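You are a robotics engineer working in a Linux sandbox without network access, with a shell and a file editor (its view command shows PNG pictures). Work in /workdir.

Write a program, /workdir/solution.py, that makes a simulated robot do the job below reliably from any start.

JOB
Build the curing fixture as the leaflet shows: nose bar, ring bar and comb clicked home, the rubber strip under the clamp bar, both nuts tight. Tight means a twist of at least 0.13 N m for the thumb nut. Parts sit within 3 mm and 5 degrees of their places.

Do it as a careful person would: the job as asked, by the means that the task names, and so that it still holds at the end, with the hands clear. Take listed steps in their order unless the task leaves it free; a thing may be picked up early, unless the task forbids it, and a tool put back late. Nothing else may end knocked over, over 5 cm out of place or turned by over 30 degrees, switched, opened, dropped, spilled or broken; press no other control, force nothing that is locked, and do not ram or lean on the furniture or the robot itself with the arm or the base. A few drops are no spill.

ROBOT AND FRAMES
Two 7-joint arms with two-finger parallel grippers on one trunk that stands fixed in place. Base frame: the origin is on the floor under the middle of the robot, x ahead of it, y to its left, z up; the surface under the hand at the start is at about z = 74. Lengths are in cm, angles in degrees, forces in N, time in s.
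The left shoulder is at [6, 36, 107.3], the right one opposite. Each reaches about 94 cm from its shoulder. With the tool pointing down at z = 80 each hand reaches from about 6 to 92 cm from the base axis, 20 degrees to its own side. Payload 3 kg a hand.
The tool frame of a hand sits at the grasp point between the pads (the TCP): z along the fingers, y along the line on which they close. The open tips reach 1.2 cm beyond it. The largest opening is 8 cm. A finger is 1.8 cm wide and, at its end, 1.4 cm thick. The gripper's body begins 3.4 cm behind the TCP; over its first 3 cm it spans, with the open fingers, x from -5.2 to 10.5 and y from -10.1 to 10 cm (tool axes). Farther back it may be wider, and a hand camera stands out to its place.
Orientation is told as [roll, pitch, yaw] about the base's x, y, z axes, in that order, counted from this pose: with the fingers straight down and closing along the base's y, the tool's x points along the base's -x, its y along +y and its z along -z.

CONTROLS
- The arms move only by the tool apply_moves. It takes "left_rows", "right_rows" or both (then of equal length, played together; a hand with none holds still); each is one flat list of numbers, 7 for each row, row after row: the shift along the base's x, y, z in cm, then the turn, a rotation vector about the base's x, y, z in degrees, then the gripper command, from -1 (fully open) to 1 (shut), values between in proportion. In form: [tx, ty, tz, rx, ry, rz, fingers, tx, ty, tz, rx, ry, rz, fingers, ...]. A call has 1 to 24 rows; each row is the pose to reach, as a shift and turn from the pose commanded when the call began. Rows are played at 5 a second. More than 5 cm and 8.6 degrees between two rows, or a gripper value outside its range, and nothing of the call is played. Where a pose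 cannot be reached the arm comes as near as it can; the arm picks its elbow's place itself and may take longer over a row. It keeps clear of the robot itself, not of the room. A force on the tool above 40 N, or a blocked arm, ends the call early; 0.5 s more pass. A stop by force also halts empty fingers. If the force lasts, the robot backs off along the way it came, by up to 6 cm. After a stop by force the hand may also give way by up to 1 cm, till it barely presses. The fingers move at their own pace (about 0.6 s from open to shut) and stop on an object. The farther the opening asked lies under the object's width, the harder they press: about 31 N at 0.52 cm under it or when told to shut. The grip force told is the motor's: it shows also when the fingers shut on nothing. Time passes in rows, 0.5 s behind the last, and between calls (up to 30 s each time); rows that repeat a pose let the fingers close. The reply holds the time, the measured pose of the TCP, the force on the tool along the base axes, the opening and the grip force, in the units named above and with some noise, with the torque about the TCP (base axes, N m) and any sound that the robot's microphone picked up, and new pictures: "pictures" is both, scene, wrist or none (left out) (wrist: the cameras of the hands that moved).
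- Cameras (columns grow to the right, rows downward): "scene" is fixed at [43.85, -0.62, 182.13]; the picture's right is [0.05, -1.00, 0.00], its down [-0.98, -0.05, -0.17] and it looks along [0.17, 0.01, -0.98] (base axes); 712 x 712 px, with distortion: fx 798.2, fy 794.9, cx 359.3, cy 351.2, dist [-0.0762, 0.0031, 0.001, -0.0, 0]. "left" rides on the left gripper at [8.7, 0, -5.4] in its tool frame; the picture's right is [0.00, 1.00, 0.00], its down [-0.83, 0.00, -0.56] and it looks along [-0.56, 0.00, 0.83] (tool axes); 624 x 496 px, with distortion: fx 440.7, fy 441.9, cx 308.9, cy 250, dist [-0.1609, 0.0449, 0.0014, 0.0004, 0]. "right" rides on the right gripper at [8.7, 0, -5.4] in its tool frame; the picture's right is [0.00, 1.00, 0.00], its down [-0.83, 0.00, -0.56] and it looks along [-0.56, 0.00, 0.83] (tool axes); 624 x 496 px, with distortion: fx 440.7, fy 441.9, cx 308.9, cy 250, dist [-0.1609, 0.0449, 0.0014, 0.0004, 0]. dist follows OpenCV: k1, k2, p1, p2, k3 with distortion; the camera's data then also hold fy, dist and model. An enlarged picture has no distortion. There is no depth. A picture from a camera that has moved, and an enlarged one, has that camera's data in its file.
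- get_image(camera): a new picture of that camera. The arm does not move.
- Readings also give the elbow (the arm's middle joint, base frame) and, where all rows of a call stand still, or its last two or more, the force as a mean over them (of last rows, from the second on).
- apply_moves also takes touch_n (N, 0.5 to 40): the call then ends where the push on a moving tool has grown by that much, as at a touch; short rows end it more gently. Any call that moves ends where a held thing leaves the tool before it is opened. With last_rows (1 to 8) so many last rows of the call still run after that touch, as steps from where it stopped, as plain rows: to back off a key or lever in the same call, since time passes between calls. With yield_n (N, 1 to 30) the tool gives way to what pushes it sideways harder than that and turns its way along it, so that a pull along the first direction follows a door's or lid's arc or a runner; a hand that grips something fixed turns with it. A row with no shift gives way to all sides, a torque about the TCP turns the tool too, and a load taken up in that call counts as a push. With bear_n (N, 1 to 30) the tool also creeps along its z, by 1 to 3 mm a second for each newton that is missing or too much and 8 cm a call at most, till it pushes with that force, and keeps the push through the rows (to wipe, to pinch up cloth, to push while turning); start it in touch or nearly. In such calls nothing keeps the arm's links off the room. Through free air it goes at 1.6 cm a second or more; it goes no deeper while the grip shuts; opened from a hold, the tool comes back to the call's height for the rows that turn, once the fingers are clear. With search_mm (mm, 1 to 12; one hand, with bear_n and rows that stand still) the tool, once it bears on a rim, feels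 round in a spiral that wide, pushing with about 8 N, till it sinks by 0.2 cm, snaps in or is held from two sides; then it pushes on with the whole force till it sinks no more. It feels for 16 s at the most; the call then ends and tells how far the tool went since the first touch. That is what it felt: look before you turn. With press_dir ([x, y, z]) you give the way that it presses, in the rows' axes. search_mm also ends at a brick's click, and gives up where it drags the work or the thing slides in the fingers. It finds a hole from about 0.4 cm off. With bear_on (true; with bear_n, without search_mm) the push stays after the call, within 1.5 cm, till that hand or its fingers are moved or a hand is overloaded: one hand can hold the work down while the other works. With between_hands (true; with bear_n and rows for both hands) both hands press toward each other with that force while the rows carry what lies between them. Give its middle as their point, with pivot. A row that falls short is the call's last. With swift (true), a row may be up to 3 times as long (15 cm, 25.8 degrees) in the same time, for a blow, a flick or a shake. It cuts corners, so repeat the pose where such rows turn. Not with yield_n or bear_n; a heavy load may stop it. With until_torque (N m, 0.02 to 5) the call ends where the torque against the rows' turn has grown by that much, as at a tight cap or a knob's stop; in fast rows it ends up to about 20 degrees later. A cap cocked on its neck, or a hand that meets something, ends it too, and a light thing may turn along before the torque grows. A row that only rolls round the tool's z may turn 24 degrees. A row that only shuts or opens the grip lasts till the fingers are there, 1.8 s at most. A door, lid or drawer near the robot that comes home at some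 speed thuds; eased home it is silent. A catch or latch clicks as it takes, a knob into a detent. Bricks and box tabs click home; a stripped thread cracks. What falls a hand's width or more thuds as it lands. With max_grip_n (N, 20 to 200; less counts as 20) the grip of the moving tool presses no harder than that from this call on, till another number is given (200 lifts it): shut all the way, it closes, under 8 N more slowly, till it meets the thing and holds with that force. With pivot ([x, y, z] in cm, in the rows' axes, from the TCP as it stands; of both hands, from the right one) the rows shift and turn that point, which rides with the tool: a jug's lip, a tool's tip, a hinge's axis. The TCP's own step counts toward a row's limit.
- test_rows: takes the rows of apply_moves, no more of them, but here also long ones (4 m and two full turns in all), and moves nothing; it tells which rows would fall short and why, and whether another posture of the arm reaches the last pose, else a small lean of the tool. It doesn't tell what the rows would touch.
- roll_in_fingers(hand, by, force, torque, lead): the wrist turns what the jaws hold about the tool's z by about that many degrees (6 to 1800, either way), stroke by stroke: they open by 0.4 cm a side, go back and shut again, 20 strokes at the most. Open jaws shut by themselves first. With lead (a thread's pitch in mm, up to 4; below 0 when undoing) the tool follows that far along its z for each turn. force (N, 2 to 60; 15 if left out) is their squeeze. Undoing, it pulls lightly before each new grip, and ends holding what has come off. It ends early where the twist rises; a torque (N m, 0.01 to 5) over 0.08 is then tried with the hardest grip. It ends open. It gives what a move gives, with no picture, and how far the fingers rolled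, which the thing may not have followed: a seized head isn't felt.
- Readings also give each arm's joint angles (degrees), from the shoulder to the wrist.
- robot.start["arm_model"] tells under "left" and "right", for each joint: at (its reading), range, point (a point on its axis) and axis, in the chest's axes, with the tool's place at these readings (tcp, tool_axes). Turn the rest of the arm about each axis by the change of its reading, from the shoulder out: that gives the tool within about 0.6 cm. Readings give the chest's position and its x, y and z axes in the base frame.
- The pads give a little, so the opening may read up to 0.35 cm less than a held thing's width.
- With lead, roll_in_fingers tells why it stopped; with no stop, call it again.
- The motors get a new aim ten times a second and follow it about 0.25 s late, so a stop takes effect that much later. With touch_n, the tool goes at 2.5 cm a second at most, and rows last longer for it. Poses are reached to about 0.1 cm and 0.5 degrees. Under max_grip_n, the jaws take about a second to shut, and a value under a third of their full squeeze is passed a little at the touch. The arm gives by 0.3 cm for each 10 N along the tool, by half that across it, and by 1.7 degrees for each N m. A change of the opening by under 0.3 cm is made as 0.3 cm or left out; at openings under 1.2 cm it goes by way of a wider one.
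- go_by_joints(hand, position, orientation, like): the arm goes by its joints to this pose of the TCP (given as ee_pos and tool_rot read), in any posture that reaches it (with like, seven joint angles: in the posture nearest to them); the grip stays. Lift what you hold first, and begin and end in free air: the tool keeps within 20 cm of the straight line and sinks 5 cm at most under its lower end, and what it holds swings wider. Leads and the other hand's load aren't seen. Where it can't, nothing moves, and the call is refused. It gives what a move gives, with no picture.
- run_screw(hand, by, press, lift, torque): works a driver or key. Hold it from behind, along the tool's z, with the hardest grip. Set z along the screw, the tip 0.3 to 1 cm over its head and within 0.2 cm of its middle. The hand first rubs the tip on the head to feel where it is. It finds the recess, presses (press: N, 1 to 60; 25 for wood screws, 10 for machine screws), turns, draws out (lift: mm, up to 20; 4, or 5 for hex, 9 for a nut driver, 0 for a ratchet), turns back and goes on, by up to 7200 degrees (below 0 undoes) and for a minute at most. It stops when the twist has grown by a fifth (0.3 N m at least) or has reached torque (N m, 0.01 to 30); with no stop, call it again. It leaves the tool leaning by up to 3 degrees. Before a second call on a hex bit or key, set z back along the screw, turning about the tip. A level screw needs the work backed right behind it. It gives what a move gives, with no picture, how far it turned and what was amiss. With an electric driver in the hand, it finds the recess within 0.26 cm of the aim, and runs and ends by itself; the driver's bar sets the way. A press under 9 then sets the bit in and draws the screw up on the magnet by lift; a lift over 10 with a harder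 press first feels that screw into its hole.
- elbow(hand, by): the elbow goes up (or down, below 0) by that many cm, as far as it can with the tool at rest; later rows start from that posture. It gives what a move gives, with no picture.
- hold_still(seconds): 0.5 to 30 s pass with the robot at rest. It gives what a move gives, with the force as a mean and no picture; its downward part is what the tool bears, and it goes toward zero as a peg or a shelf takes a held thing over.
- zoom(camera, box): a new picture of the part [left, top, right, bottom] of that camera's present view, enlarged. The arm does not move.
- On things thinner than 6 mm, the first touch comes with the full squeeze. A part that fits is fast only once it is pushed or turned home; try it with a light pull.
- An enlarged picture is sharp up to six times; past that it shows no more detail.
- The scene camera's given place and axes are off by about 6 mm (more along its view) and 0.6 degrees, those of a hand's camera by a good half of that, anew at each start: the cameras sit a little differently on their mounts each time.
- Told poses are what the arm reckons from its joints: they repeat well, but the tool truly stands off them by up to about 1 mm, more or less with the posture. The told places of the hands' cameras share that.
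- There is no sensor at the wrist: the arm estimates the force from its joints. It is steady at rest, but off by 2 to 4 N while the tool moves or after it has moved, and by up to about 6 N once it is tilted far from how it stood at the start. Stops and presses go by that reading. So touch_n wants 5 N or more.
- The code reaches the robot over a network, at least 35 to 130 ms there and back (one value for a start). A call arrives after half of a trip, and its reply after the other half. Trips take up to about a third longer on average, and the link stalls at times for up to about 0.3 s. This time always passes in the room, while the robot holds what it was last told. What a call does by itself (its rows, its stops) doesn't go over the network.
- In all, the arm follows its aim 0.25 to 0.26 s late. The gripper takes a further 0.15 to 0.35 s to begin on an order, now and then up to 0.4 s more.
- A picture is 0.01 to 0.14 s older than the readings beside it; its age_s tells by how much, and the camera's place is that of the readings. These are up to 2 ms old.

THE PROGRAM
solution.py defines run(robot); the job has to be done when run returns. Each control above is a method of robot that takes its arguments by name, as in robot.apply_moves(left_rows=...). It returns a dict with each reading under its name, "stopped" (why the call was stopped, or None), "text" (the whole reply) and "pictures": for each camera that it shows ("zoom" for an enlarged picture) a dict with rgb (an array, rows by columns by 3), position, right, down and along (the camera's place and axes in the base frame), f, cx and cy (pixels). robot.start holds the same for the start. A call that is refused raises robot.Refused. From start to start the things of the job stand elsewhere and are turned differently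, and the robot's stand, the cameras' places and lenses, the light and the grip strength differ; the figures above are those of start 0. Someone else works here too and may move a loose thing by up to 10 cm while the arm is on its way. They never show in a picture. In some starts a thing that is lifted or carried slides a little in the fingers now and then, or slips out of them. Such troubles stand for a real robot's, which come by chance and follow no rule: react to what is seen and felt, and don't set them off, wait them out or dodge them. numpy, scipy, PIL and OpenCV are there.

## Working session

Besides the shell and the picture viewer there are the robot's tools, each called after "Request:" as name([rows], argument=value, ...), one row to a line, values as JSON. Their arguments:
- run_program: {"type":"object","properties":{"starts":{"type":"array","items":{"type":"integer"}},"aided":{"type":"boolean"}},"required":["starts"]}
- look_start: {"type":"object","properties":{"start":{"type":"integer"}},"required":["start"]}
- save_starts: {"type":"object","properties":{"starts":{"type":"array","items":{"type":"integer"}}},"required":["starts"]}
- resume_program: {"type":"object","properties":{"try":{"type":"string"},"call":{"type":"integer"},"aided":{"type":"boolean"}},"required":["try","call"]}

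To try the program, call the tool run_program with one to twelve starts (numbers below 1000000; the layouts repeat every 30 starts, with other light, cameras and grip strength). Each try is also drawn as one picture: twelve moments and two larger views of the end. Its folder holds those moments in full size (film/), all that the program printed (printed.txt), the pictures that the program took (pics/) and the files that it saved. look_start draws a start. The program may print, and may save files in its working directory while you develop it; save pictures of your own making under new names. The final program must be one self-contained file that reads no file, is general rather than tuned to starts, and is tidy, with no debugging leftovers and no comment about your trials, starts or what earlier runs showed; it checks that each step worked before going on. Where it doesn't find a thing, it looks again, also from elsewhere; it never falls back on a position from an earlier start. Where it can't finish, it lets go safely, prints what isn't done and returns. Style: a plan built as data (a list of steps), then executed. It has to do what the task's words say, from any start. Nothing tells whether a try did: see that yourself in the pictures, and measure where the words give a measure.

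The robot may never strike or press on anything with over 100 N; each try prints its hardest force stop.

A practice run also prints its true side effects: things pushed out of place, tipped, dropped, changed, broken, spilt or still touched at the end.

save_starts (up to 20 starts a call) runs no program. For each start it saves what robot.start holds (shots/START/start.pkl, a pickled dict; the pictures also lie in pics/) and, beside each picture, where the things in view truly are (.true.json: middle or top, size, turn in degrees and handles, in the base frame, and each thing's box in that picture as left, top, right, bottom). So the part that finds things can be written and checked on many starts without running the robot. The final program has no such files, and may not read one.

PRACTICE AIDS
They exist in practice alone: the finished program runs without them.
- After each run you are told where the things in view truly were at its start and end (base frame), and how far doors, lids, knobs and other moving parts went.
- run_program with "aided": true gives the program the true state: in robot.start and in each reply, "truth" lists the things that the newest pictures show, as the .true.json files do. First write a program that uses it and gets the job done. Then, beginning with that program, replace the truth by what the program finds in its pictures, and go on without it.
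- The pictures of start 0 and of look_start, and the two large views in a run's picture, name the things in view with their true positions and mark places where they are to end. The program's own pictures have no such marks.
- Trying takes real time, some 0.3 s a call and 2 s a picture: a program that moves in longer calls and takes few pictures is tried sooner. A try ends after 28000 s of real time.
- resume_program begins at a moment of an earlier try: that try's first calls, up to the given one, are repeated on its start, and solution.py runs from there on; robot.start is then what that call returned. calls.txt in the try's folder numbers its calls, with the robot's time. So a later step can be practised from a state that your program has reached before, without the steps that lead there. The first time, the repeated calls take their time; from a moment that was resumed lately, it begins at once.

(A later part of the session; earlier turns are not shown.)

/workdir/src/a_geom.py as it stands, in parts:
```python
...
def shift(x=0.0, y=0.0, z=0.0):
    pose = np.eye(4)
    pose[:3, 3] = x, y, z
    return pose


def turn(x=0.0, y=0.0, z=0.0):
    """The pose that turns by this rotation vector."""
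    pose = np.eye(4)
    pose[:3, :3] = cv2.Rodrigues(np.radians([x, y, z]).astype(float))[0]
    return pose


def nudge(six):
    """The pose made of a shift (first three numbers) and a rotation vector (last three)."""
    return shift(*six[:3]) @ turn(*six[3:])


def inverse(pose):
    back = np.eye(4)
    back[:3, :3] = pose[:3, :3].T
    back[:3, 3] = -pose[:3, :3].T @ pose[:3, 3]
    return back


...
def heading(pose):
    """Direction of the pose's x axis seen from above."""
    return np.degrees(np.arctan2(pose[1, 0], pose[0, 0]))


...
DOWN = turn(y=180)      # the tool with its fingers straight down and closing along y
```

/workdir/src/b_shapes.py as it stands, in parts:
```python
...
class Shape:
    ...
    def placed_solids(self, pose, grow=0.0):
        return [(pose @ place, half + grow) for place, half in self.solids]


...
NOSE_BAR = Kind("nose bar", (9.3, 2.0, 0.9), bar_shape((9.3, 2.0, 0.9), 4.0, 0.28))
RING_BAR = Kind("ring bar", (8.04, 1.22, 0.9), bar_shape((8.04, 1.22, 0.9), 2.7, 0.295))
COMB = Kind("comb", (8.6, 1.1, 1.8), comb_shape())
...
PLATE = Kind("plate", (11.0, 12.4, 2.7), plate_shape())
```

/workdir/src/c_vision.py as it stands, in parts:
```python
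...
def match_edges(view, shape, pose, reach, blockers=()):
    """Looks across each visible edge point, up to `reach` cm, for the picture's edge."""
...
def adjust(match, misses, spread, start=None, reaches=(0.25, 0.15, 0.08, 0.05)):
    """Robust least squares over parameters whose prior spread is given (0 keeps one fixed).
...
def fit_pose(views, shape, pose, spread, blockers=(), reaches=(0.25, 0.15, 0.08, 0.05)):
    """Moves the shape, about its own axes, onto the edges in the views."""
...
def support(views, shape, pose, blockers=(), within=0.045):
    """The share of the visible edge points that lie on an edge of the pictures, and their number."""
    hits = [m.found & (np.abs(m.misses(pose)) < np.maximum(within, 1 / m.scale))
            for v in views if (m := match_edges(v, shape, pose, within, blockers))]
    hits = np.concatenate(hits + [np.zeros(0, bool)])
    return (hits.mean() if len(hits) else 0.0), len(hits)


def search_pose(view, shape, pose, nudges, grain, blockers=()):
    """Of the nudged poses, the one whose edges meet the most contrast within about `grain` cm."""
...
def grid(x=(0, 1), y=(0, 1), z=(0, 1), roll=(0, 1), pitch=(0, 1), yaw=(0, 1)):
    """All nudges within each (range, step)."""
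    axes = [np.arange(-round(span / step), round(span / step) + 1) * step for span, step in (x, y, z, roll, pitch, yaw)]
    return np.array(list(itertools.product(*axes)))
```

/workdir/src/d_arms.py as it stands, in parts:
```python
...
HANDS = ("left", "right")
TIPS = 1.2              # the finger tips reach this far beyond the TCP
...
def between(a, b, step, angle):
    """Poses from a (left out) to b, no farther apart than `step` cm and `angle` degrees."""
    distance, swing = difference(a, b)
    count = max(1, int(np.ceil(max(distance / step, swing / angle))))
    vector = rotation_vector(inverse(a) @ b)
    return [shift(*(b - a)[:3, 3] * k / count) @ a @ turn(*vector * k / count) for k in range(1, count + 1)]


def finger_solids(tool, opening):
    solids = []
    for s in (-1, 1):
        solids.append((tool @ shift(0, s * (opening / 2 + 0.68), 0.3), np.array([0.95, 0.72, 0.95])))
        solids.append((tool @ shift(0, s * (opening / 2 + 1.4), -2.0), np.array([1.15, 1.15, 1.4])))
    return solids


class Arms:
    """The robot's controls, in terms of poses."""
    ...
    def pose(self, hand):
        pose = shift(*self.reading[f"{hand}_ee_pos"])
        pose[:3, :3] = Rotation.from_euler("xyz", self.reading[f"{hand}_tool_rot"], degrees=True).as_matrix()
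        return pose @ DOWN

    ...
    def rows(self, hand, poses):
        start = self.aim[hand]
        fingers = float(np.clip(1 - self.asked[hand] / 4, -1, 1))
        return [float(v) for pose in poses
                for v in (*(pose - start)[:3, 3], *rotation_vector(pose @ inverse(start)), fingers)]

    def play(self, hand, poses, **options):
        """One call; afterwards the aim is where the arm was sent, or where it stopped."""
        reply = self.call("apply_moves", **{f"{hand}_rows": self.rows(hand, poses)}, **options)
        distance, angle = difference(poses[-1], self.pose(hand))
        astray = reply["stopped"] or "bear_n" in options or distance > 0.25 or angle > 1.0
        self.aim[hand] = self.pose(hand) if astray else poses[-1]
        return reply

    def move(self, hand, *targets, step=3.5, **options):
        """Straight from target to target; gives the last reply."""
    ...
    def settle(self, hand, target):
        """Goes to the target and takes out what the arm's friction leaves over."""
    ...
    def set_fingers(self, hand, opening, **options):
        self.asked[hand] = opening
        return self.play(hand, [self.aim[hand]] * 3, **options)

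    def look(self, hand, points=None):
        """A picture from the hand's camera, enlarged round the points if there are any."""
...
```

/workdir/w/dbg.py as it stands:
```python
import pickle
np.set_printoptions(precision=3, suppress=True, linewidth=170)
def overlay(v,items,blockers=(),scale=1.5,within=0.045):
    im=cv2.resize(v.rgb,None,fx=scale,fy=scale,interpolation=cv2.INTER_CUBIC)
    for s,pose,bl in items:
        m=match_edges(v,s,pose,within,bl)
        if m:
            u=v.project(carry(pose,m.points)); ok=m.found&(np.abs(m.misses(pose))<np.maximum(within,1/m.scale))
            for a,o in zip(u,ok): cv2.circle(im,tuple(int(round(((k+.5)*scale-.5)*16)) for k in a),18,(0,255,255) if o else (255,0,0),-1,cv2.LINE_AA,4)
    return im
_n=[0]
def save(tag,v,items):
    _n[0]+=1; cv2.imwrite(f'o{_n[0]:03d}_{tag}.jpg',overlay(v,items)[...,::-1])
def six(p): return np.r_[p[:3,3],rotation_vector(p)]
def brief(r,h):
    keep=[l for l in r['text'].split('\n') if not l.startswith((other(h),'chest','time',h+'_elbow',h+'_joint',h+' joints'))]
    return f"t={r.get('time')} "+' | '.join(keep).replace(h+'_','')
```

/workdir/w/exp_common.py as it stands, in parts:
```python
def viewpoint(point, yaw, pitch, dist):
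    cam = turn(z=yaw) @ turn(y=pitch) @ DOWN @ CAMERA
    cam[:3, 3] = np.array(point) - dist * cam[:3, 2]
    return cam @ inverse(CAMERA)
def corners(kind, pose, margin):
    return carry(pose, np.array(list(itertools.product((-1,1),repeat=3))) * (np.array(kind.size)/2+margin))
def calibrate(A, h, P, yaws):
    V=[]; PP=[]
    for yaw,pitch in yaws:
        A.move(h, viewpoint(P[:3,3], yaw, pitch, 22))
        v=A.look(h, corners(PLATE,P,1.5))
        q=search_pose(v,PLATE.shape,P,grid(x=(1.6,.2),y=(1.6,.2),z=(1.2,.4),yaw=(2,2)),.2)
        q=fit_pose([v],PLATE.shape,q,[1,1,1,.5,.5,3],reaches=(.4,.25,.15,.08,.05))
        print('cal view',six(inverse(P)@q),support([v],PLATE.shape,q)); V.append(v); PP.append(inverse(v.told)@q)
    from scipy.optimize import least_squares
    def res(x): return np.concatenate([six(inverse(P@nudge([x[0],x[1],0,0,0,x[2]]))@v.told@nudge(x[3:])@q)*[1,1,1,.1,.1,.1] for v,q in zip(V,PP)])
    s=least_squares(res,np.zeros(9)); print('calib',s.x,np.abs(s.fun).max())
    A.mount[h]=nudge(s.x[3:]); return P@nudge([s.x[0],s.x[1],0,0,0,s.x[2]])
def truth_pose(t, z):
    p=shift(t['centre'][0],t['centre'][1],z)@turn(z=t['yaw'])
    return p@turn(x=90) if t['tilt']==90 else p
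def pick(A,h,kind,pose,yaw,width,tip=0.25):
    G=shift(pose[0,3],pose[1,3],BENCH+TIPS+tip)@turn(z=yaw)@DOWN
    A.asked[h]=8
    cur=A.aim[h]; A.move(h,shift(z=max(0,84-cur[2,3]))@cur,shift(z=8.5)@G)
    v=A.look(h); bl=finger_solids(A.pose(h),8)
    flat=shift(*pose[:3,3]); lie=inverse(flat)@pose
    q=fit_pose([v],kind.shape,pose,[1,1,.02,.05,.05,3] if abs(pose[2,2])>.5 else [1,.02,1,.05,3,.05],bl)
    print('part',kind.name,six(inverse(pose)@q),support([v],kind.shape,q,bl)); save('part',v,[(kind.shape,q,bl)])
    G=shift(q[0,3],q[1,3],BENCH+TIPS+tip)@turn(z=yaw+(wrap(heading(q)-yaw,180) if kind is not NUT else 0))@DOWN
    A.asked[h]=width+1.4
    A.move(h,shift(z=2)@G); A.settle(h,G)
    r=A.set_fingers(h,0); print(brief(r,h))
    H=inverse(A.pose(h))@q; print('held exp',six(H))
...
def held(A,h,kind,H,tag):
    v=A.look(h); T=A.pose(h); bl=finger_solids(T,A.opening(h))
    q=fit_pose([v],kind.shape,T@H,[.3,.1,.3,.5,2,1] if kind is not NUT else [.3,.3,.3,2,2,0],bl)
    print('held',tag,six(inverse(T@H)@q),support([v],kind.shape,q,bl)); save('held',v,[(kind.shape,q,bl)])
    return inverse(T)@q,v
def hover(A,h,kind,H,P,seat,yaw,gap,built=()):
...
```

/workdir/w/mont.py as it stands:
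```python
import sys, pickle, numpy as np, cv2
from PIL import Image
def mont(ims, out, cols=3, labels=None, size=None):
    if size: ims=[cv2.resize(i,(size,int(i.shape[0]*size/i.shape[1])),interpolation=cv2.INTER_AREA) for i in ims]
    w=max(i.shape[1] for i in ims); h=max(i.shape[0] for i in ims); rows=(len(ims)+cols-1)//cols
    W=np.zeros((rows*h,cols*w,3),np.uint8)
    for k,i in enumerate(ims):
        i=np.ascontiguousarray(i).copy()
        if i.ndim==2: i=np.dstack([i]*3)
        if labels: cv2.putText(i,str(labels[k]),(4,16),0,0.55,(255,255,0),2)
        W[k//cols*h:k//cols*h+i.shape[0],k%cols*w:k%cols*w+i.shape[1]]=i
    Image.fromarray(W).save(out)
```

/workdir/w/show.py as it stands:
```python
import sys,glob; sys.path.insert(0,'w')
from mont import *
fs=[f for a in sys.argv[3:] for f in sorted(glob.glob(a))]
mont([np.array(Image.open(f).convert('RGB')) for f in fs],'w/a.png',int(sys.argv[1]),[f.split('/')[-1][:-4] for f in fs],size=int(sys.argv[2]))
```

View /workdir/w/a.png

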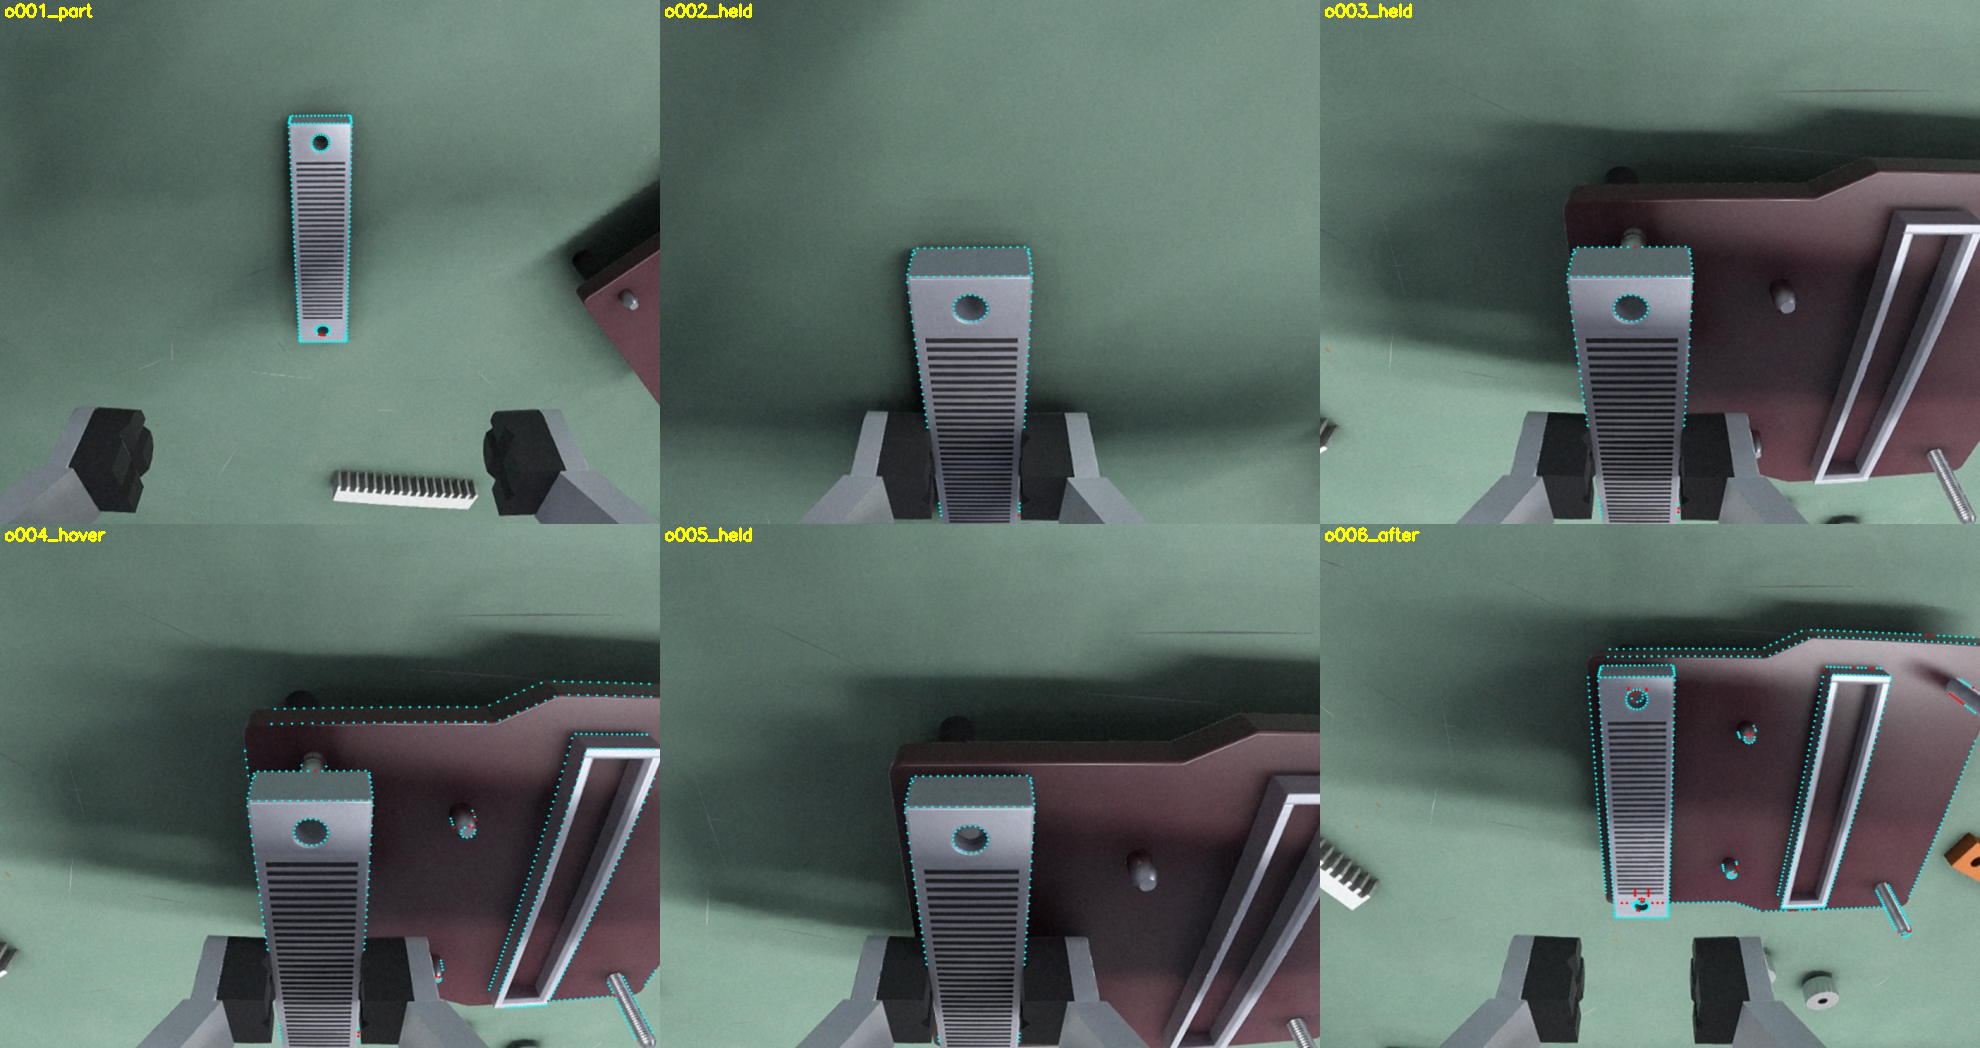

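```bash
cd /workdir; python3 - <<'EOF'
s=open('w/exp_common.py').read()
a=s.index('def calibrate'); b=s.index('def truth_pose')
s=s[:a]+'''def calibrate(A, h, P, yaws):
    V=[]; PP=[]
    for yaw,pitch,side in yaws:
        A.move(h, viewpoint(P[:3,3], yaw, pitch, 23)@shift(y=side))
        v=A.look(h, corners(PLATE,P,1.5))
        q=search_pose(v,PLATE.shape,P,grid(x=(1.6,.2),y=(1.6,.2),z=(1.2,.4),yaw=(2,2)),.2)
        q=fit_pose([v],PLATE.shape,q,[1,1,1,.5,.5,3],reaches=(.4,.25,.15,.08,.05))
        print('cal view',six(inverse(P)@q),support([v],PLATE.shape,q)); V.append(v); PP.append(inverse(v.told)@q)
    from scipy.optimize import least_squares
    def res(x): return np.concatenate([six(inverse(P@nudge([x[0],x[1],0,0,0,x[2]]))@v.told@nudge(x[3:])@q)*[1,1,.5,.1,.1,.3] for v,q in zip(V,PP)]+[x[3:]*.03])
    s=least_squares(res,np.zeros(9)); print('calib',s.x,np.abs(s.fun).max())
    def pl(x): return P@nudge([x[0],x[1],0,0,0,x[2]])
    def match(x,reach):
        for v in V: v.pose=v.told@nudge(x[3:9])
        return [match_edges(v,PLATE.shape,pl(x),reach) for v in V]
    def misses(x,ms): return np.concatenate([m.misses(pl(x),m.view.told@nudge(x[3:9])) for m in ms])
    x=adjust(match,misses,[5,5,5,.6,.6,.6,.4,.4,.4],start=s.x,reaches=(.15,.08,.05)); match(x,.05); print('joint',x,[round(support([v],PLATE.shape,pl(x))[0],2) for v in V])
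    A.mount[h]=nudge(x[3:]); return pl(x)
def press(A,h,G,start,force=25):
    A.settle(h,shift(z=start)@G); print('goal',six(G@DOWN),brief(A.reading,h))
    r=A.move(h,shift(z=-1.2)@G,step=.2,touch_n=force); print('pressed',round(A.pose(h)[2,3]-G[2,3],2),brief(r,h))
def after(A,h,kind,P,seat,G,built):
    A.move(h,shift(z=7)@G)
    v=A.look(h); bl=[s for k,p in built for s in k.shape.placed_solids(P@p,.03)]; q=fit_pose([v],PLATE.shape,P,[1,1,.05,.1,.1,3],bl); print('plate',six(inverse(P)@q))
    n=fit_pose([v],kind.shape,q@seat,[.02,.02,.5,.2,1,.1]); print(kind.name,six(inverse(q@seat)@n),support([v],kind.shape,n))
    save('after',v,[(PLATE.shape,q,bl),(kind.shape,n,())]); return q
'''+s[b:]
open('w/exp_common.py','w').write(s)
EOF
cat > w/exp2.py <<'EOF'
def run(robot):
    A=Arms(robot); T={}
    for t in robot.start['truth']: T.setdefault(t['name'],t)
    park={'left':shift(45,42,100)@DOWN,'right':shift(45,-42,100)@DOWN}
    A.move('left',park['left']); h='right'; built=[]
    P=calibrate(A,h,truth_pose(T['fixture plate'],76.7),[(0,20,-7),(0,20,7),(-60,0,0),(110,0,0)]); print(six(P))
    H=pick(A,h,NOSE_BAR,truth_pose(T['slotted nose bar'],74.45),-35,2.0,.3); seat=shift(0,4.8,.45)
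    G,P,H=hover(A,h,NOSE_BAR,H,P,seat,10,1.5); press(A,h,G,1.0); held(A,h,NOSE_BAR,H,'pressed')
    print(brief(A.set_fingers(h,2.4),h)); built.append((NOSE_BAR,seat)); P=after(A,h,NOSE_BAR,P,seat,G,built)
    A.move(h,park[h]); h='left'
    P=calibrate(A,h,P,[(0,20,-7),(0,20,7),(50,0,0),(-120,0,0)]); print(six(P))
    H=pick(A,h,RING_BAR,truth_pose(T['brass ring bar'],74.45),3,1.2,.3); seat=shift(0,1.6,.45)
    G,P,H=hover(A,h,RING_BAR,H,P,seat,10,1.5,built); press(A,h,G,1.0); held(A,h,RING_BAR,H,'pressed')
    print(brief(A.set_fingers(h,1.5),h)); built.append((RING_BAR,seat)); P=after(A,h,RING_BAR,P,seat,G,built)
    A.move(h,park[h]); h='right'
    print('STATE',P.tolist(),{k:v.tolist() for k,v in A.mount.items()})
    H=pick(A,h,COMB,truth_pose(T['cord comb'],74.55),45,1.8,.15)
    S=shift(47,-20,90)@turn(z=90)@DOWN
    A.move(h,S); H,_=held(A,h,COMB,H,'station'); C=A.pose(h)@H; print('comb',C)
    print('STATE',H.tolist())
    mid=C[:3,3]
    for roll in (90,-90):
        B=shift(*(mid+[0,3.9,0]))@turn(x=-90)@turn(z=-90)@DOWN   # pointing -y, camera up
        print(B[:3,:3])
        B0=B@turn(z=roll)
        poses=[A.aim['left']]
        for t in (B0@shift(z=-8),B0,B,B@turn(z=-roll)): poses+=between(poses[-1],t,15,30)
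        print(roll,len(poses),robot.test_rows(left_rows=A.rows('left',poses[1:]))['text'])
EOF
cat src/a_geom.py src/b_shapes.py src/c_vision.py src/d_arms.py w/dbg.py w/exp_common.py w/exp2.py > solution.py
```

```text
(no output)
```

Request:
run_program(starts=[1], aided=true)

```text
start 1: the program ran to its end; ended at 101 s after 71 calls; force stops 0; side effects: cf comb is still touched; picture: runs/008_start1/film.png
truly, at the start (base frame, cm): fixture plate middle [50.5, -3.4, 76.6], turned -170.0 degrees; rubber strip middle [55.1, 11.7, 74.4], turned -110.0 degrees; clamp bar middle [62.2, 30.1, 74.4], turned -60.0 degrees; slotted nose bar middle [40.4, -17.4, 74.4], turned 145.0 degrees; brass ring bar middle [66.8, 21.8, 74.4], turned -177.0 degrees; cord comb middle [57.5, -23.4, 74.5], turned -135.0 degrees; thumb nut middle [64.2, 4.0, 74.7], turned -137.0 degrees; thumb nut middle [62.4, -0.4, 74.7], turned 53.0 degrees; blue connector middle [59.0, 43.0, 77.2], turned -90.0 degrees; beige connector middle [59.0, 46.2, 77.2], turned -90.0 degrees; blue connector middle [59.0, 49.4, 77.2], turned -90.0 degrees; teal connector middle [59.0, 52.6, 77.2], turned -90.0 degrees; connector rack middle [59.0, 51.0, 74.8], turned -90.0 degrees; beige connector middle [59.0, 55.8, 77.2], turned -90.0 degrees; holder knob middle [68.5, 55.0, 75.4], turned -90.0 degrees; leaflet middle [85.1, -1.2, 87.3], turned -84.0 degrees
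truly, at the end (base frame, cm): fixture plate middle [50.5, -3.2, 76.6], turned -170.0 degrees; rubber strip middle [55.1, 11.7, 74.4], turned -110.0 degrees; clamp bar middle [62.2, 30.1, 74.4], turned -60.0 degrees; slotted nose bar middle [51.3, -8.0, 77.3], turned -170.0 degrees; brass ring bar middle [50.7, -4.8, 77.3], turned -171.0 degrees; cord comb middle [47.0, -20.0, 89.2], turned -90.0 degrees; thumb nut middle [64.2, 4.0, 74.7], turned -137.0 degrees; thumb nut middle [62.4, -0.4, 74.7], turned 53.0 degrees; blue connector middle [59.0, 43.0, 77.2], turned -90.0 degrees; beige connector middle [59.0, 46.2, 77.2], turned -90.0 degrees; blue connector middle [59.0, 49.4, 77.2], turned -90.0 degrees; connector rack middle [59.0, 51.0, 74.8], turned -90.0 degrees; leaflet middle [85.1, -1.2, 87.3], turned -84.0 degrees
0.32, 0.16, 0.03] | width: 1.5 | grasp_force: 0.0
plate [ 0.071 -0.146  0.008 -0.02  -0.028 -0.06 ]
ring bar [-0.002  0.024  0.213  0.005 -0.75  -0.021] (np.float64(0.8826291079812206), 213)
STATE [[-0.9864277460419268, 0.16419419940094512, 0.0007528092229905026, 50.504474073736866], [-0.16419357648397478, -0.9864277911095284, 0.0008260557957261532, -3.1307053675372014], [0.0008782255090011594, 0.0006912379179501145, 0.999999375454853, 76.77657023129319], [0.0, 0.0, 0.0, 1.0]] {'left': [[0.999995835914863, -0.002692341380594195, -0.0010389662289235408, -0.14848012172497424], [0.002686285601839677, 0.9999796488541184, -0.00578668707114125, 0.1127146942102325], [0.0010545248218284398, 0.005783872014862067, 0.9999827172516113, -1.0017750596624413], [0.0, 0.0, 0.0, 1.0]], 'right': [[0.9999753536528491, 0.005211400089354352, -0.004704614327232532, 0.2942236941833765], [-0.005229211393722082, 0.9999791772324286, -0.003781593547035744, -0.2767362294297164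], [0.004684808967192934, 0.0038061017674114648, 0.9999817829112073, -0.2581756671407619], [0.0, 0.0, 0.0, 1.0]]}
part comb [ 0.074  0.002 -0.064 -0.     0.151 -0.002] (np.float64(0.8333333333333334), 204)
t=96.8 ee_pos: [57.46, -23.49, 75.36] | tool_rot: [-0.2, 0.0, 45.1] | force: [-0.1, 1.5, -0.3] | mean force: [-0.18, 1.47, -0.26] | wrist_torque: [-0.35, 0.02, 0.12] | width: 1.7 | grasp_force: 36.6
held exp [ -0.018  -0.025   0.808 -90.2     0.039  -0.042]
held onbench [-0.003  0.043  0.009 -0.065  0.128 -0.199] (np.float64(0.9333333333333333), 120)
held station [-0.056 -0.025  0.061 -0.022 -0.06   0.029] (np.float64(0.925), 120)
comb [[  0.006   0.002  -1.     46.908]
 [ -1.     -0.001  -0.006 -19.995]
 [ -0.001   1.      0.002  89.23 ]
 [  0.      0.      0.      1.   ]]
STATE [[0.9999933678905393, 0.0029885436205307, 0.0020815335609796503, -0.07690357956649052], [-0.002066531881278095, -0.005014072523617784, 0.9999852941532247, 0.04467486356158901], [0.0029989366317012263, -0.9999829636967604, -0.005007863349069572, 0.7899273296944926], [0.0, 0.0, 0.0, 1.0]]
[[-0.  1.  0.]
 [-0.  0. -1.]
 [-1. -0.  0.]]
90 15 left hand would fall short: row 6, 7, 8 (row 6: joint 5, 7 at its end (1 is at the shoulder); short by 5.4 cm and 19.0 degrees; another posture of the arm reaches the last pose)
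[[-0.  1.  0.]
 [-0.  0. -1.]
 [-1. -0.  0.]]
-90 13 left hand would fall short: row 12 (row 12: joint 5, 7 at its end (1 is at the shoulder); short by 0.2 cm and 10.0 degrees; another posture of the arm reaches the last pose)
```

```bash
cd /workdir; R=$(ls -d runs/* | tail -1); grep -v STATE $R/printed.txt | cut -c1-420; tail -3 $R/calls.txt; python3 w/show.py 4 480 "$R/o00[6-9]*.jpg" "$R/o01*.jpg"
```

```text
cal view [-0.4    0.34  -0.075 -0.135 -0.054 -0.438] (np.float64(0.8622848200312989), 639)
cal view [-0.34   0.285 -0.16  -0.229  0.234 -0.586] (np.float64(0.9488817891373802), 626)
cal view [ 0.052  0.526  0.056 -0.015  0.157 -0.475] (np.float64(0.9062003179650239), 629)
cal view [-0.108 -0.378  0.011 -0.146 -0.146 -0.517] (np.float64(0.9168081494057725), 589)
calib [ 0.006  0.061 -0.282  0.214 -0.336 -0.209  0.082 -0.065 -0.277] 0.028619638665239477
joint [ 0.005  0.067 -0.318  0.294 -0.277 -0.258  0.217 -0.269 -0.299] [np.float64(0.87), np.float64(0.85), np.float64(0.9), np.float64(0.94)]
[  50.507   -3.466   76.7     -0.      -0.    -170.318]
part nose bar [-0.015  0.03   0.014  0.     0.008  0.176] (np.float64(1.0), 200)
t=27.3 ee_pos: [40.4, -17.45, 75.51] | tool_rot: [0.2, 0.1, -34.9] | force: [0.6, 2.5, 1.3] | mean force: [0.47, 2.35, 1.57] | wrist_torque: [-0.32, 0.04, 0.13] | width: 1.87 | grasp_force: 36.2
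held exp [   0.012    0.008    1.046 -179.8      0.12    -0.169]
held onbench [ 0.033  0.053  0.122 -0.046  1.113  0.123] (np.float64(0.9821428571428571), 112)
held hover [ 0.09  -0.021 -0.016 -0.018 -0.739 -0.075] (np.float64(0.9734513274336283), 113)
plate [ 0.054 -0.038  0.038  0.02  -0.001 -0.098] (np.float64(0.9821428571428571), 336)
goal [51.374 -8.125 78.132  0.    -0.     9.459] t=34.4 ee_pos: [51.43, -8.16, 79.19] | tool_rot: [0.2, -0.3, 9.4] | force: [-0.5, 1.8, -0.2] | wrist_torque: [-0.33, 0.0, 0.11] | width: 1.87 | grasp_force: 35.7
pressed 0.81 t=36.6 ee_pos: [51.44, -8.14, 78.94] | tool_rot: [0.2, -0.3, 9.4] | force: [0.0, 0.7, 0.4] | wrist_torque: [-0.18, 0.21, 0.09] | width: 1.87 | grasp_force: 36.2 | stopped in row 8 (right hand): the force on the tool changed by as much as was asked; the commanded pose now lies on the row's line, as far along as the tool got
held pressed [-0.024 -0.008  0.007 -0.044 -0.297 -0.032] (np.float64(0.9910714285714286), 112)
t=38.2 ee_pos: [51.45, -8.14, 78.95] | tool_rot: [0.2, -0.3, 9.4] | force: [0.7, 0.7, 0.1] | mean force: [0.51, 0.69, 0.2] | wrist_torque: [-0.19, 0.21, 0.08] | width: 2.38 | grasp_force: 0.0
plate [-0.026 -0.006 -0.004  0.043 -0.011  0.056]
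nose bar [ 0.006 -0.004  0.228  0.008  0.105  0.029] (np.float64(0.95), 200)
cal view [-0.378 -0.25  -0.98  -0.246  0.097  0.226] (np.float64(0.812206572769953), 639)
cal view [-0.425 -0.256 -0.803  1.927 -0.509 -0.003] (np.float64(0.7907348242811502), 626)
cal view [-0.43  -0.599 -0.747 -0.203 -0.08   0.205] (np.float64(0.7680491551459293), 651)
cal view [ 0.075  0.378 -0.581  1.231  0.317  0.266] (np.float64(0.5893129770992367), 655)
calib [-0.129 -0.132  0.214 -0.218  0.035 -0.883  0.171  0.134  0.016] 0.1765853331716483
joint [-0.111 -0.117 -0.038 -0.148  0.113 -1.002  0.331 -0.06   0.154] [np.float64(0.82), np.float64(0.85), np.float64(0.76), np.float64(0.6)]
[  50.561   -3.295   76.734   -0.01    -0.096 -170.398]
part ring bar [-0.072 -0.103  0.     0.001  0.001 -0.104] (np.float64(0.7934272300469484), 213)
t=70.2 ee_pos: [66.93, 21.89, 75.51] | tool_rot: [0.2, -0.1, 2.5] | force: [0.9, 2.5, -0.5] | mean force: [1.04, 2.32, -0.2] | wrist_torque: [-0.35, 0.14, 0.03] | width: 1.09 | grasp_force: 35.8
held exp [   0.065    0.016    1.06  -179.798    0.621    0.157]
held onbench [-0.064 -0.027  0.014  0.022 -0.237 -0.251] (np.float64(0.9333333333333333), 135)
held hover [ 0.067 -0.042  0.061  0.005 -0.354 -0.103] (np.float64(0.9432624113475178), 141)
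plate [-0.042 -0.025  0.035 -0.004 -0.011 -0.091] (np.float64(0.9915730337078652), 356)
goal [50.943 -4.914 78.205  0.    -0.     9.469] t=77.7 ee_pos: [51.01, -4.88, 79.19] | tool_rot: [0.1, 0.3, 9.6] | force: [1.7, 0.0, -2.2] | wrist_torque: [-0.13, 0.24, -0.01] | width: 1.09 | grasp_force: 36.1
pressed 0.19 t=80.5 ee_pos: [50.97, -4.92, 78.39] | tool_rot: [0.0, 0.2, 9.6] | force: [0.2, 1.6, 1.3] | wrist_torque: [-0.34, 0.14, 0.08] | width: 1.09 | grasp_force: 36.2 | stopped in row 11 (left hand): the force on the tool changed by as much as was asked; the commanded pose now lies on the row's line, as far along as the tool got
held pressed [ 0.037  0.036  0.035 -0.044 -0.05  -0.081] (np.float64(0.9632352941176471), 136)
t=82.0 ee_pos: [50.98, -4.94, 78.35] | tool_rot: [0.1, 0.2, 9.6] | force: [1.3, -0.1, 1.3] | mean force: [0.94, 0.48, 1.16] | wrist_torque: [-0.32, 0.16, 0.03] | width: 1.5 | grasp_force: 0.0
plate [ 0.071 -0.146  0.008 -0.02  -0.028 -0.06 ]
ring bar [-0.002  0.024  0.213  0.005 -0.75  -0.021] (np.float64(0.8826291079812206), 213)
part comb [ 0.074  0.002 -0.064 -0.     0.151 -0.002] (np.float64(0.8333333333333334), 204)
t=96.8 ee_pos: [57.46, -23.49, 75.36] | tool_rot: [-0.2, 0.0, 45.1] | force: [-0.1, 1.5, -0.3] | mean force: [-0.18, 1.47, -0.26] | wrist_torque: [-0.35, 0.02, 0.12] | width: 1.7 | grasp_force: 36.6
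held exp [ -0.018  -0.025   0.808 -90.2     0.039  -0.042]
held onbench [-0.003  0.043  0.009 -0.065  0.128 -0.199] (np.float64(0.9333333333333333), 120)
held station [-0.056 -0.025  0.061 -0.022 -0.06   0.029] (np.float64(0.925), 120)
comb [[  0.006   0.002  -1.     46.908]
 [ -1.     -0.001  -0.006 -19.995]
 [ -0.001   1.      0.002  89.23 ]
 [  0.      0.      0.      1.   ]]
[[-0.  1.  0.]
 [-0.  0. -1.]
 [-1. -0.  0.]]
90 15 left hand would fall short: row 6, 7, 8 (row 6: joint 5, 7 at its end (1 is at the shoulder); short by 5.4 cm and 19.0 degrees; another posture of the arm reaches the last pose)
[[-0.  1.  0.]
 [-0.  0. -1.]
 [-1. -0.  0.]]
-90 13 left hand would fall short: row 12 (row 12: joint 5, 7 at its end (1 is at the shoulder); short by 0.2 cm and 10.0 degrees; another posture of the arm reaches the last pose)
69 100.3 s get_image
70 100.4 s test_rows
71 100.5 s test_rows
```

View /workdir/w/a.png

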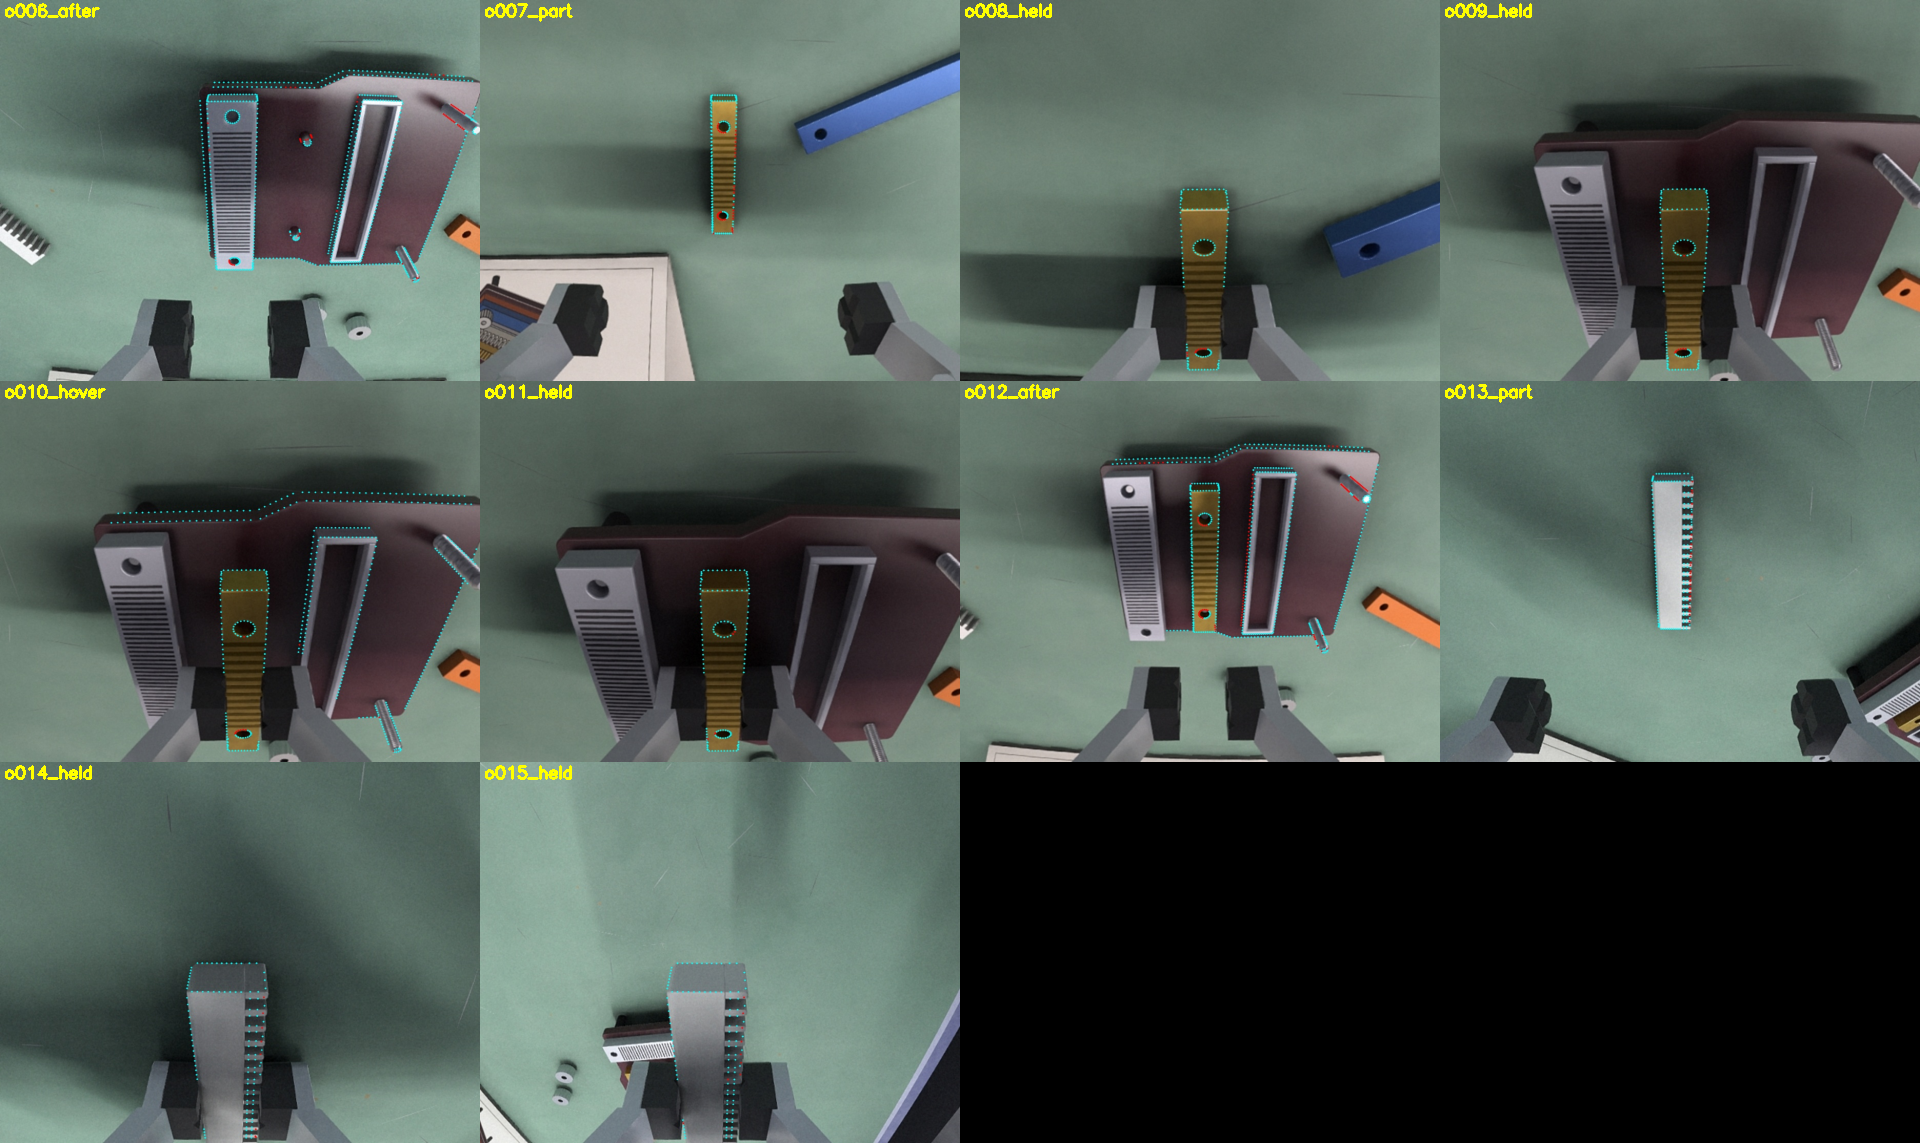

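```bash
cd /workdir; python3 - <<'EOF'
import re
L=[l for l in open('runs/008_start1/printed.txt') if l.startswith('STATE')]
P,m=L[0][6:].split(' {',1); open('w/state.py','w').write(f"P_=np.array({P})\nM_={{{m}\nH_=np.array({L[1][6:]})\n")
EOF
cat > w/exp3.py <<'EOF'
def resume(robot,asked):
    st=dict(robot.hold_still(seconds=.5)); st['pictures']={h:robot.get_image(camera=h)['pictures'][h] for h in HANDS}
    class R:
        start=st
        def __getattr__(s,k): return getattr(robot,k)
    A=Arms(R()); A.mount={k:np.array(v) for k,v in M_.items()}; A.asked.update(asked); return A
def run(robot):
    A=resume(robot,{'right':0}); H=H_; h='right'; g='left'
    P=shift(P_[0,3],P_[1,3],76.7)@turn(z=heading(P_)); built=[(NOSE_BAR,shift(0,4.8,.65)),(RING_BAR,shift(0,1.6,.65))]
    A.move(h,shift(47,-20,92)@turn(z=90)@DOWN); C=A.pose(h)@H; mid=C[:3,3]
    B=shift(*(mid+[0,3.9,0]))@turn(x=-90)@turn(z=-90)@DOWN
    B0=B@turn(z=-90)
    for end in (90,-90,-150):
        poses=[A.aim[g]]
        for t in (B0@shift(z=-8),B0,B0@turn(z=end)): poses+=between(poses[-1],t,15,30)
        print(end,robot.test_rows(left_rows=A.rows(g,poses[1:]))['text'])
    A.asked[g]=3
    r=A.move(g,B0@shift(z=-8)); print(r['text'])
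    v=A.look(g); bl=finger_solids(A.pose(h),1.8)+finger_solids(A.pose(g),3); q=fit_pose([v],COMB.shape,C,[.2,.2,.2,.2,.2,.2],bl); print('seen by B',six(inverse(C)@q)); save('B',v,[(COMB.shape,q,bl)])
    A.move(g,B0@shift(z=-2.5)); A.settle(g,B0); print(brief(A.reading,g))
    r=A.set_fingers(g,0); print(brief(r,g)); print(brief(r,h))
    HB=inverse(A.pose(g))@C
    r=A.set_fingers(h,4); print(brief(r,h))
    end=min((90,-90),key=lambda e:-(B0@turn(z=e)@HB)[2,2]); print('end',end)
    r=A.move(g,B0@turn(z=end)); print(r['text'])
    C=A.pose(g)@HB
    v=A.look(h); bl=finger_solids(A.pose(h),4)+finger_solids(A.pose(g),1.1); q=fit_pose([v],COMB.shape,C,[.2,.2,.2,1,1,1],bl); print('seen by A',six(inverse(C)@q)); save('A',v,[(COMB.shape,q,bl)])
    G=shift(*(q[:3,3]+[0,0,TIPS-.05]))@turn(z=90)@DOWN
    A.settle(h,G); r=A.set_fingers(h,0); print(brief(r,h)); H=inverse(A.pose(h))@q
    r=A.set_fingers(g,3); print(brief(r,g)); A.move(g,A.aim[g]@shift(z=-10)); A.move(g,shift(45,42,100)@DOWN)
    H,_=held(A,h,COMB,H,'regrasped'); print(six(H@DOWN))
    seat=shift(0,-1.4,.9)
    G,P,H=hover(A,h,COMB,H,P,seat,10,1.3,built); A.settle(h,shift(z=1.0)@G)
    r=A.move(h,G,step=.15,touch_n=6); print('touch',round(A.pose(h)[2,3]-G[2,3],2),brief(r,h))
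    print(brief(A.set_fingers(h,1.5),h)); P=after(A,h,COMB,P,seat,G,built); P=shift(P[0,3],P[1,3],76.7)@turn(z=heading(P))
    A.set_fingers(h,0)
    for k,s,top in ((COMB,seat,1.8),(RING_BAR,shift(0,1.6,.45),.9),(NOSE_BAR,shift(0,4.8,.45),.9)):
        G=P@shift(0,s[1,3],top+TIPS)@turn(z=180)@DOWN
        A.move(h,shift(z=1.5)@G,shift(z=.5)@G)
        if k is NOSE_BAR:
            r=A.play(h,[A.aim[h]]*10,bear_n=28); print(k.name,round(A.pose(h)[2,3]-G[2,3],2),brief(r,h))
        else:
            for j in range(10):
                r=A.play(h,[shift(z=.3-.15*j)@G]); A.aim[h]=shift(z=.3-.15*j)@G; print(k.name,round(.3-.15*j,2),round(A.pose(h)[2,3]-G[2,3],2),r[h+'_force'],r.get('heard'),r['stopped'])
                if r['stopped'] or r[h+'_force'][2]>28: break
        A.move(h,shift(z=1.5)@G); P=after(A,h,k,P,s,G,built); P=shift(P[0,3],P[1,3],76.7)@turn(z=heading(P))
    print('STATE',P.tolist())
EOF
cat src/a_geom.py src/b_shapes.py src/c_vision.py src/d_arms.py w/dbg.py w/exp_common.py w/state.py w/exp3.py > solution.py
```

```text
(no output)
```

Request:
resume_program(try="runs/008_start1", call=69, aided=true)

```text
start 1: the program ran to its end; ended at 170 s after 69 calls; force stops 0; side effects: none; picture: runs/009_start1/film.png
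truly, at the start (base frame, cm): fixture plate middle [50.5, -3.4, 76.6], turned -170.0 degrees; rubber strip middle [55.1, 11.7, 74.4], turned -110.0 degrees; clamp bar middle [62.2, 30.1, 74.4], turned -60.0 degrees; slotted nose bar middle [40.4, -17.4, 74.4], turned 145.0 degrees; brass ring bar middle [66.8, 21.8, 74.4], turned -177.0 degrees; cord comb middle [57.5, -23.4, 74.5], turned -135.0 degrees; thumb nut middle [64.2, 4.0, 74.7], turned -137.0 degrees; thumb nut middle [62.4, -0.4, 74.7], turned 53.0 degrees; blue connector middle [59.0, 43.0, 77.2], turned -90.0 degrees; beige connector middle [59.0, 46.2, 77.2], turned -90.0 degrees; blue connector middle [59.0, 49.4, 77.2], turned -90.0 degrees; teal connector middle [59.0, 52.6, 77.2], turned -90.0 degrees; connector rack middle [59.0, 51.0, 74.8], turned -90.0 degrees; beige connector middle [59.0, 55.8, 77.2], turned -90.0 degrees; holder knob middle [68.5, 55.0, 75.4], turned -90.0 degrees; leaflet middle [85.1, -1.2, 87.3], turned -84.0 degrees
truly, at the end (base frame, cm): fixture plate middle [50.5, -3.2, 76.6], turned -170.0 degrees; rubber strip middle [55.1, 11.7, 74.4], turned -110.0 degrees; clamp bar middle [62.2, 30.1, 74.4], turned -60.0 degrees; slotted nose bar middle [51.3, -8.0, 77.2], turned -170.0 degrees; brass ring bar middle [50.8, -4.8, 77.2], turned -170.0 degrees; cord comb middle [50.3, -1.8, 77.7], turned -170.0 degrees; thumb nut middle [64.2, 4.0, 74.7], turned -137.0 degrees; thumb nut middle [62.4, -0.4, 74.7], turned 53.0 degrees; blue connector middle [59.0, 43.0, 77.2], turned -90.0 degrees; beige connector middle [59.0, 46.2, 77.2], turned -90.0 degrees; blue connector middle [59.0, 49.4, 77.2], turned -90.0 degrees; connector rack middle [59.0, 51.0, 74.8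], turned -90.0 degrees; leaflet middle [85.1, -1.2, 87.3], turned -84.0 degrees
7876), 113)
plate [0.115 0.165 0.037 0.029 0.011 0.072] (np.float64(1.0), 282)
touch 0.3 t=137.6 ee_pos: [50.16, -1.91, 79.1] | tool_rot: [0.1, -0.2, 9.7] | force: [-0.6, 2.3, 1.6] | wrist_torque: [-0.34, 0.07, 0.09] | width: 1.02 | grasp_force: 36.1 | stopped in row 7 (right hand): the force on the tool changed by as much as was asked; the commanded pose now lies on the row's line, as far along as the tool got
t=139.2 ee_pos: [50.16, -1.9, 79.1] | tool_rot: [-0.4, 0.0, 9.7] | force: [-0.8, 2.7, 1.1] | mean force: [-0.75, 2.63, 1.27] | wrist_torque: [-0.41, -0.02, 0.1] | width: 1.53 | grasp_force: 0.0
plate [-0.035  0.031  0.024  0.029  0.023  0.077]
comb [ 0.004  0.006  0.071 -0.006  0.42   0.012] (np.float64(0.7466666666666667), 225)
comb 0.3 0.28 [0.3, 1.6, 1.1] None None
comb 0.15 0.2 [-0.2, 1.2, 2.5] None None
comb 0.0 0.2 [-1.2, 0.6, 5.4] None None
comb -0.15 0.19 [-2.7, -0.7, 10.0] None None
comb -0.3 0.18 [-3.6, -1.4, 12.7] None None
comb -0.45 0.18 [-4.5, -2.1, 15.0] None None
comb -0.6 0.17 [-5.9, -3.4, 19.5] None None
comb -0.75 0.16 [-5.7, -1.9, 21.0] None None
comb -0.9 0.08 [-6.8, -3.0, 24.3] snap None
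comb -1.05 0.08 [-8.1, -5.4, 27.3] None None
plate [-0.021 -0.043  0.018  0.028  0.01  -0.063]
comb [ 0.007 -0.01  -0.091  0.002  0.644  0.005] (np.float64(0.726457399103139), 223)
ring bar 0.3 0.26 [0.2, 1.7, 0.8] None None
ring bar 0.15 0.22 [0.2, 1.7, 2.5] None None
ring bar 0.0 0.22 [-1.0, 0.8, 5.9] None None
ring bar -0.15 0.21 [-2.5, -0.4, 10.5] None None
ring bar -0.3 0.2 [-3.3, -1.1, 12.9] None None
ring bar -0.45 0.2 [-4.1, -1.6, 15.4] None None
ring bar -0.6 0.19 [-5.6, -2.7, 19.8] None None
ring bar -0.75 0.19 [-6.5, -3.5, 22.5] None None
ring bar -0.9 0.18 [-7.9, -4.6, 26.8] None None
ring bar -1.05 0.09 [-9.6, -5.3, 28.2] snap None
plate [-0.022 -0.022  0.011  0.043  0.007  0.055]
ring bar [ 0.    -0.005  0.057 -0.014  0.018  0.03 ] (np.float64(0.9295774647887324), 213)
nose bar 0.1 t=168.3 ee_pos: [51.27, -8.0, 78.9] | tool_rot: [-0.2, -0.1, 9.7] | force: [-9.2, -3.2, 27.7] | mean force: [-8.03, -2.46, 24.18] | wrist_torque: [-0.42, 0.23, 0.19] | width: 0.0 | grasp_force: 26.5 | heard: snap
plate [ 0.008  0.004  0.019  0.031 -0.03   0.146]
nose bar [ 0.008 -0.009  0.07   0.008  0.454 -0.023] (np.float64(0.8507462686567164), 201)
STATE [[-0.9855930951953443, 0.16913382483483605, 0.0, 50.48304184194969], [-0.16913382483483605, -0.9855930951953443, 0.0, -3.271261564338293], [0.0, 0.0, 0.9999999999999999, 76.7], [0.0, 0.0, 0.0, 1.0]]
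```

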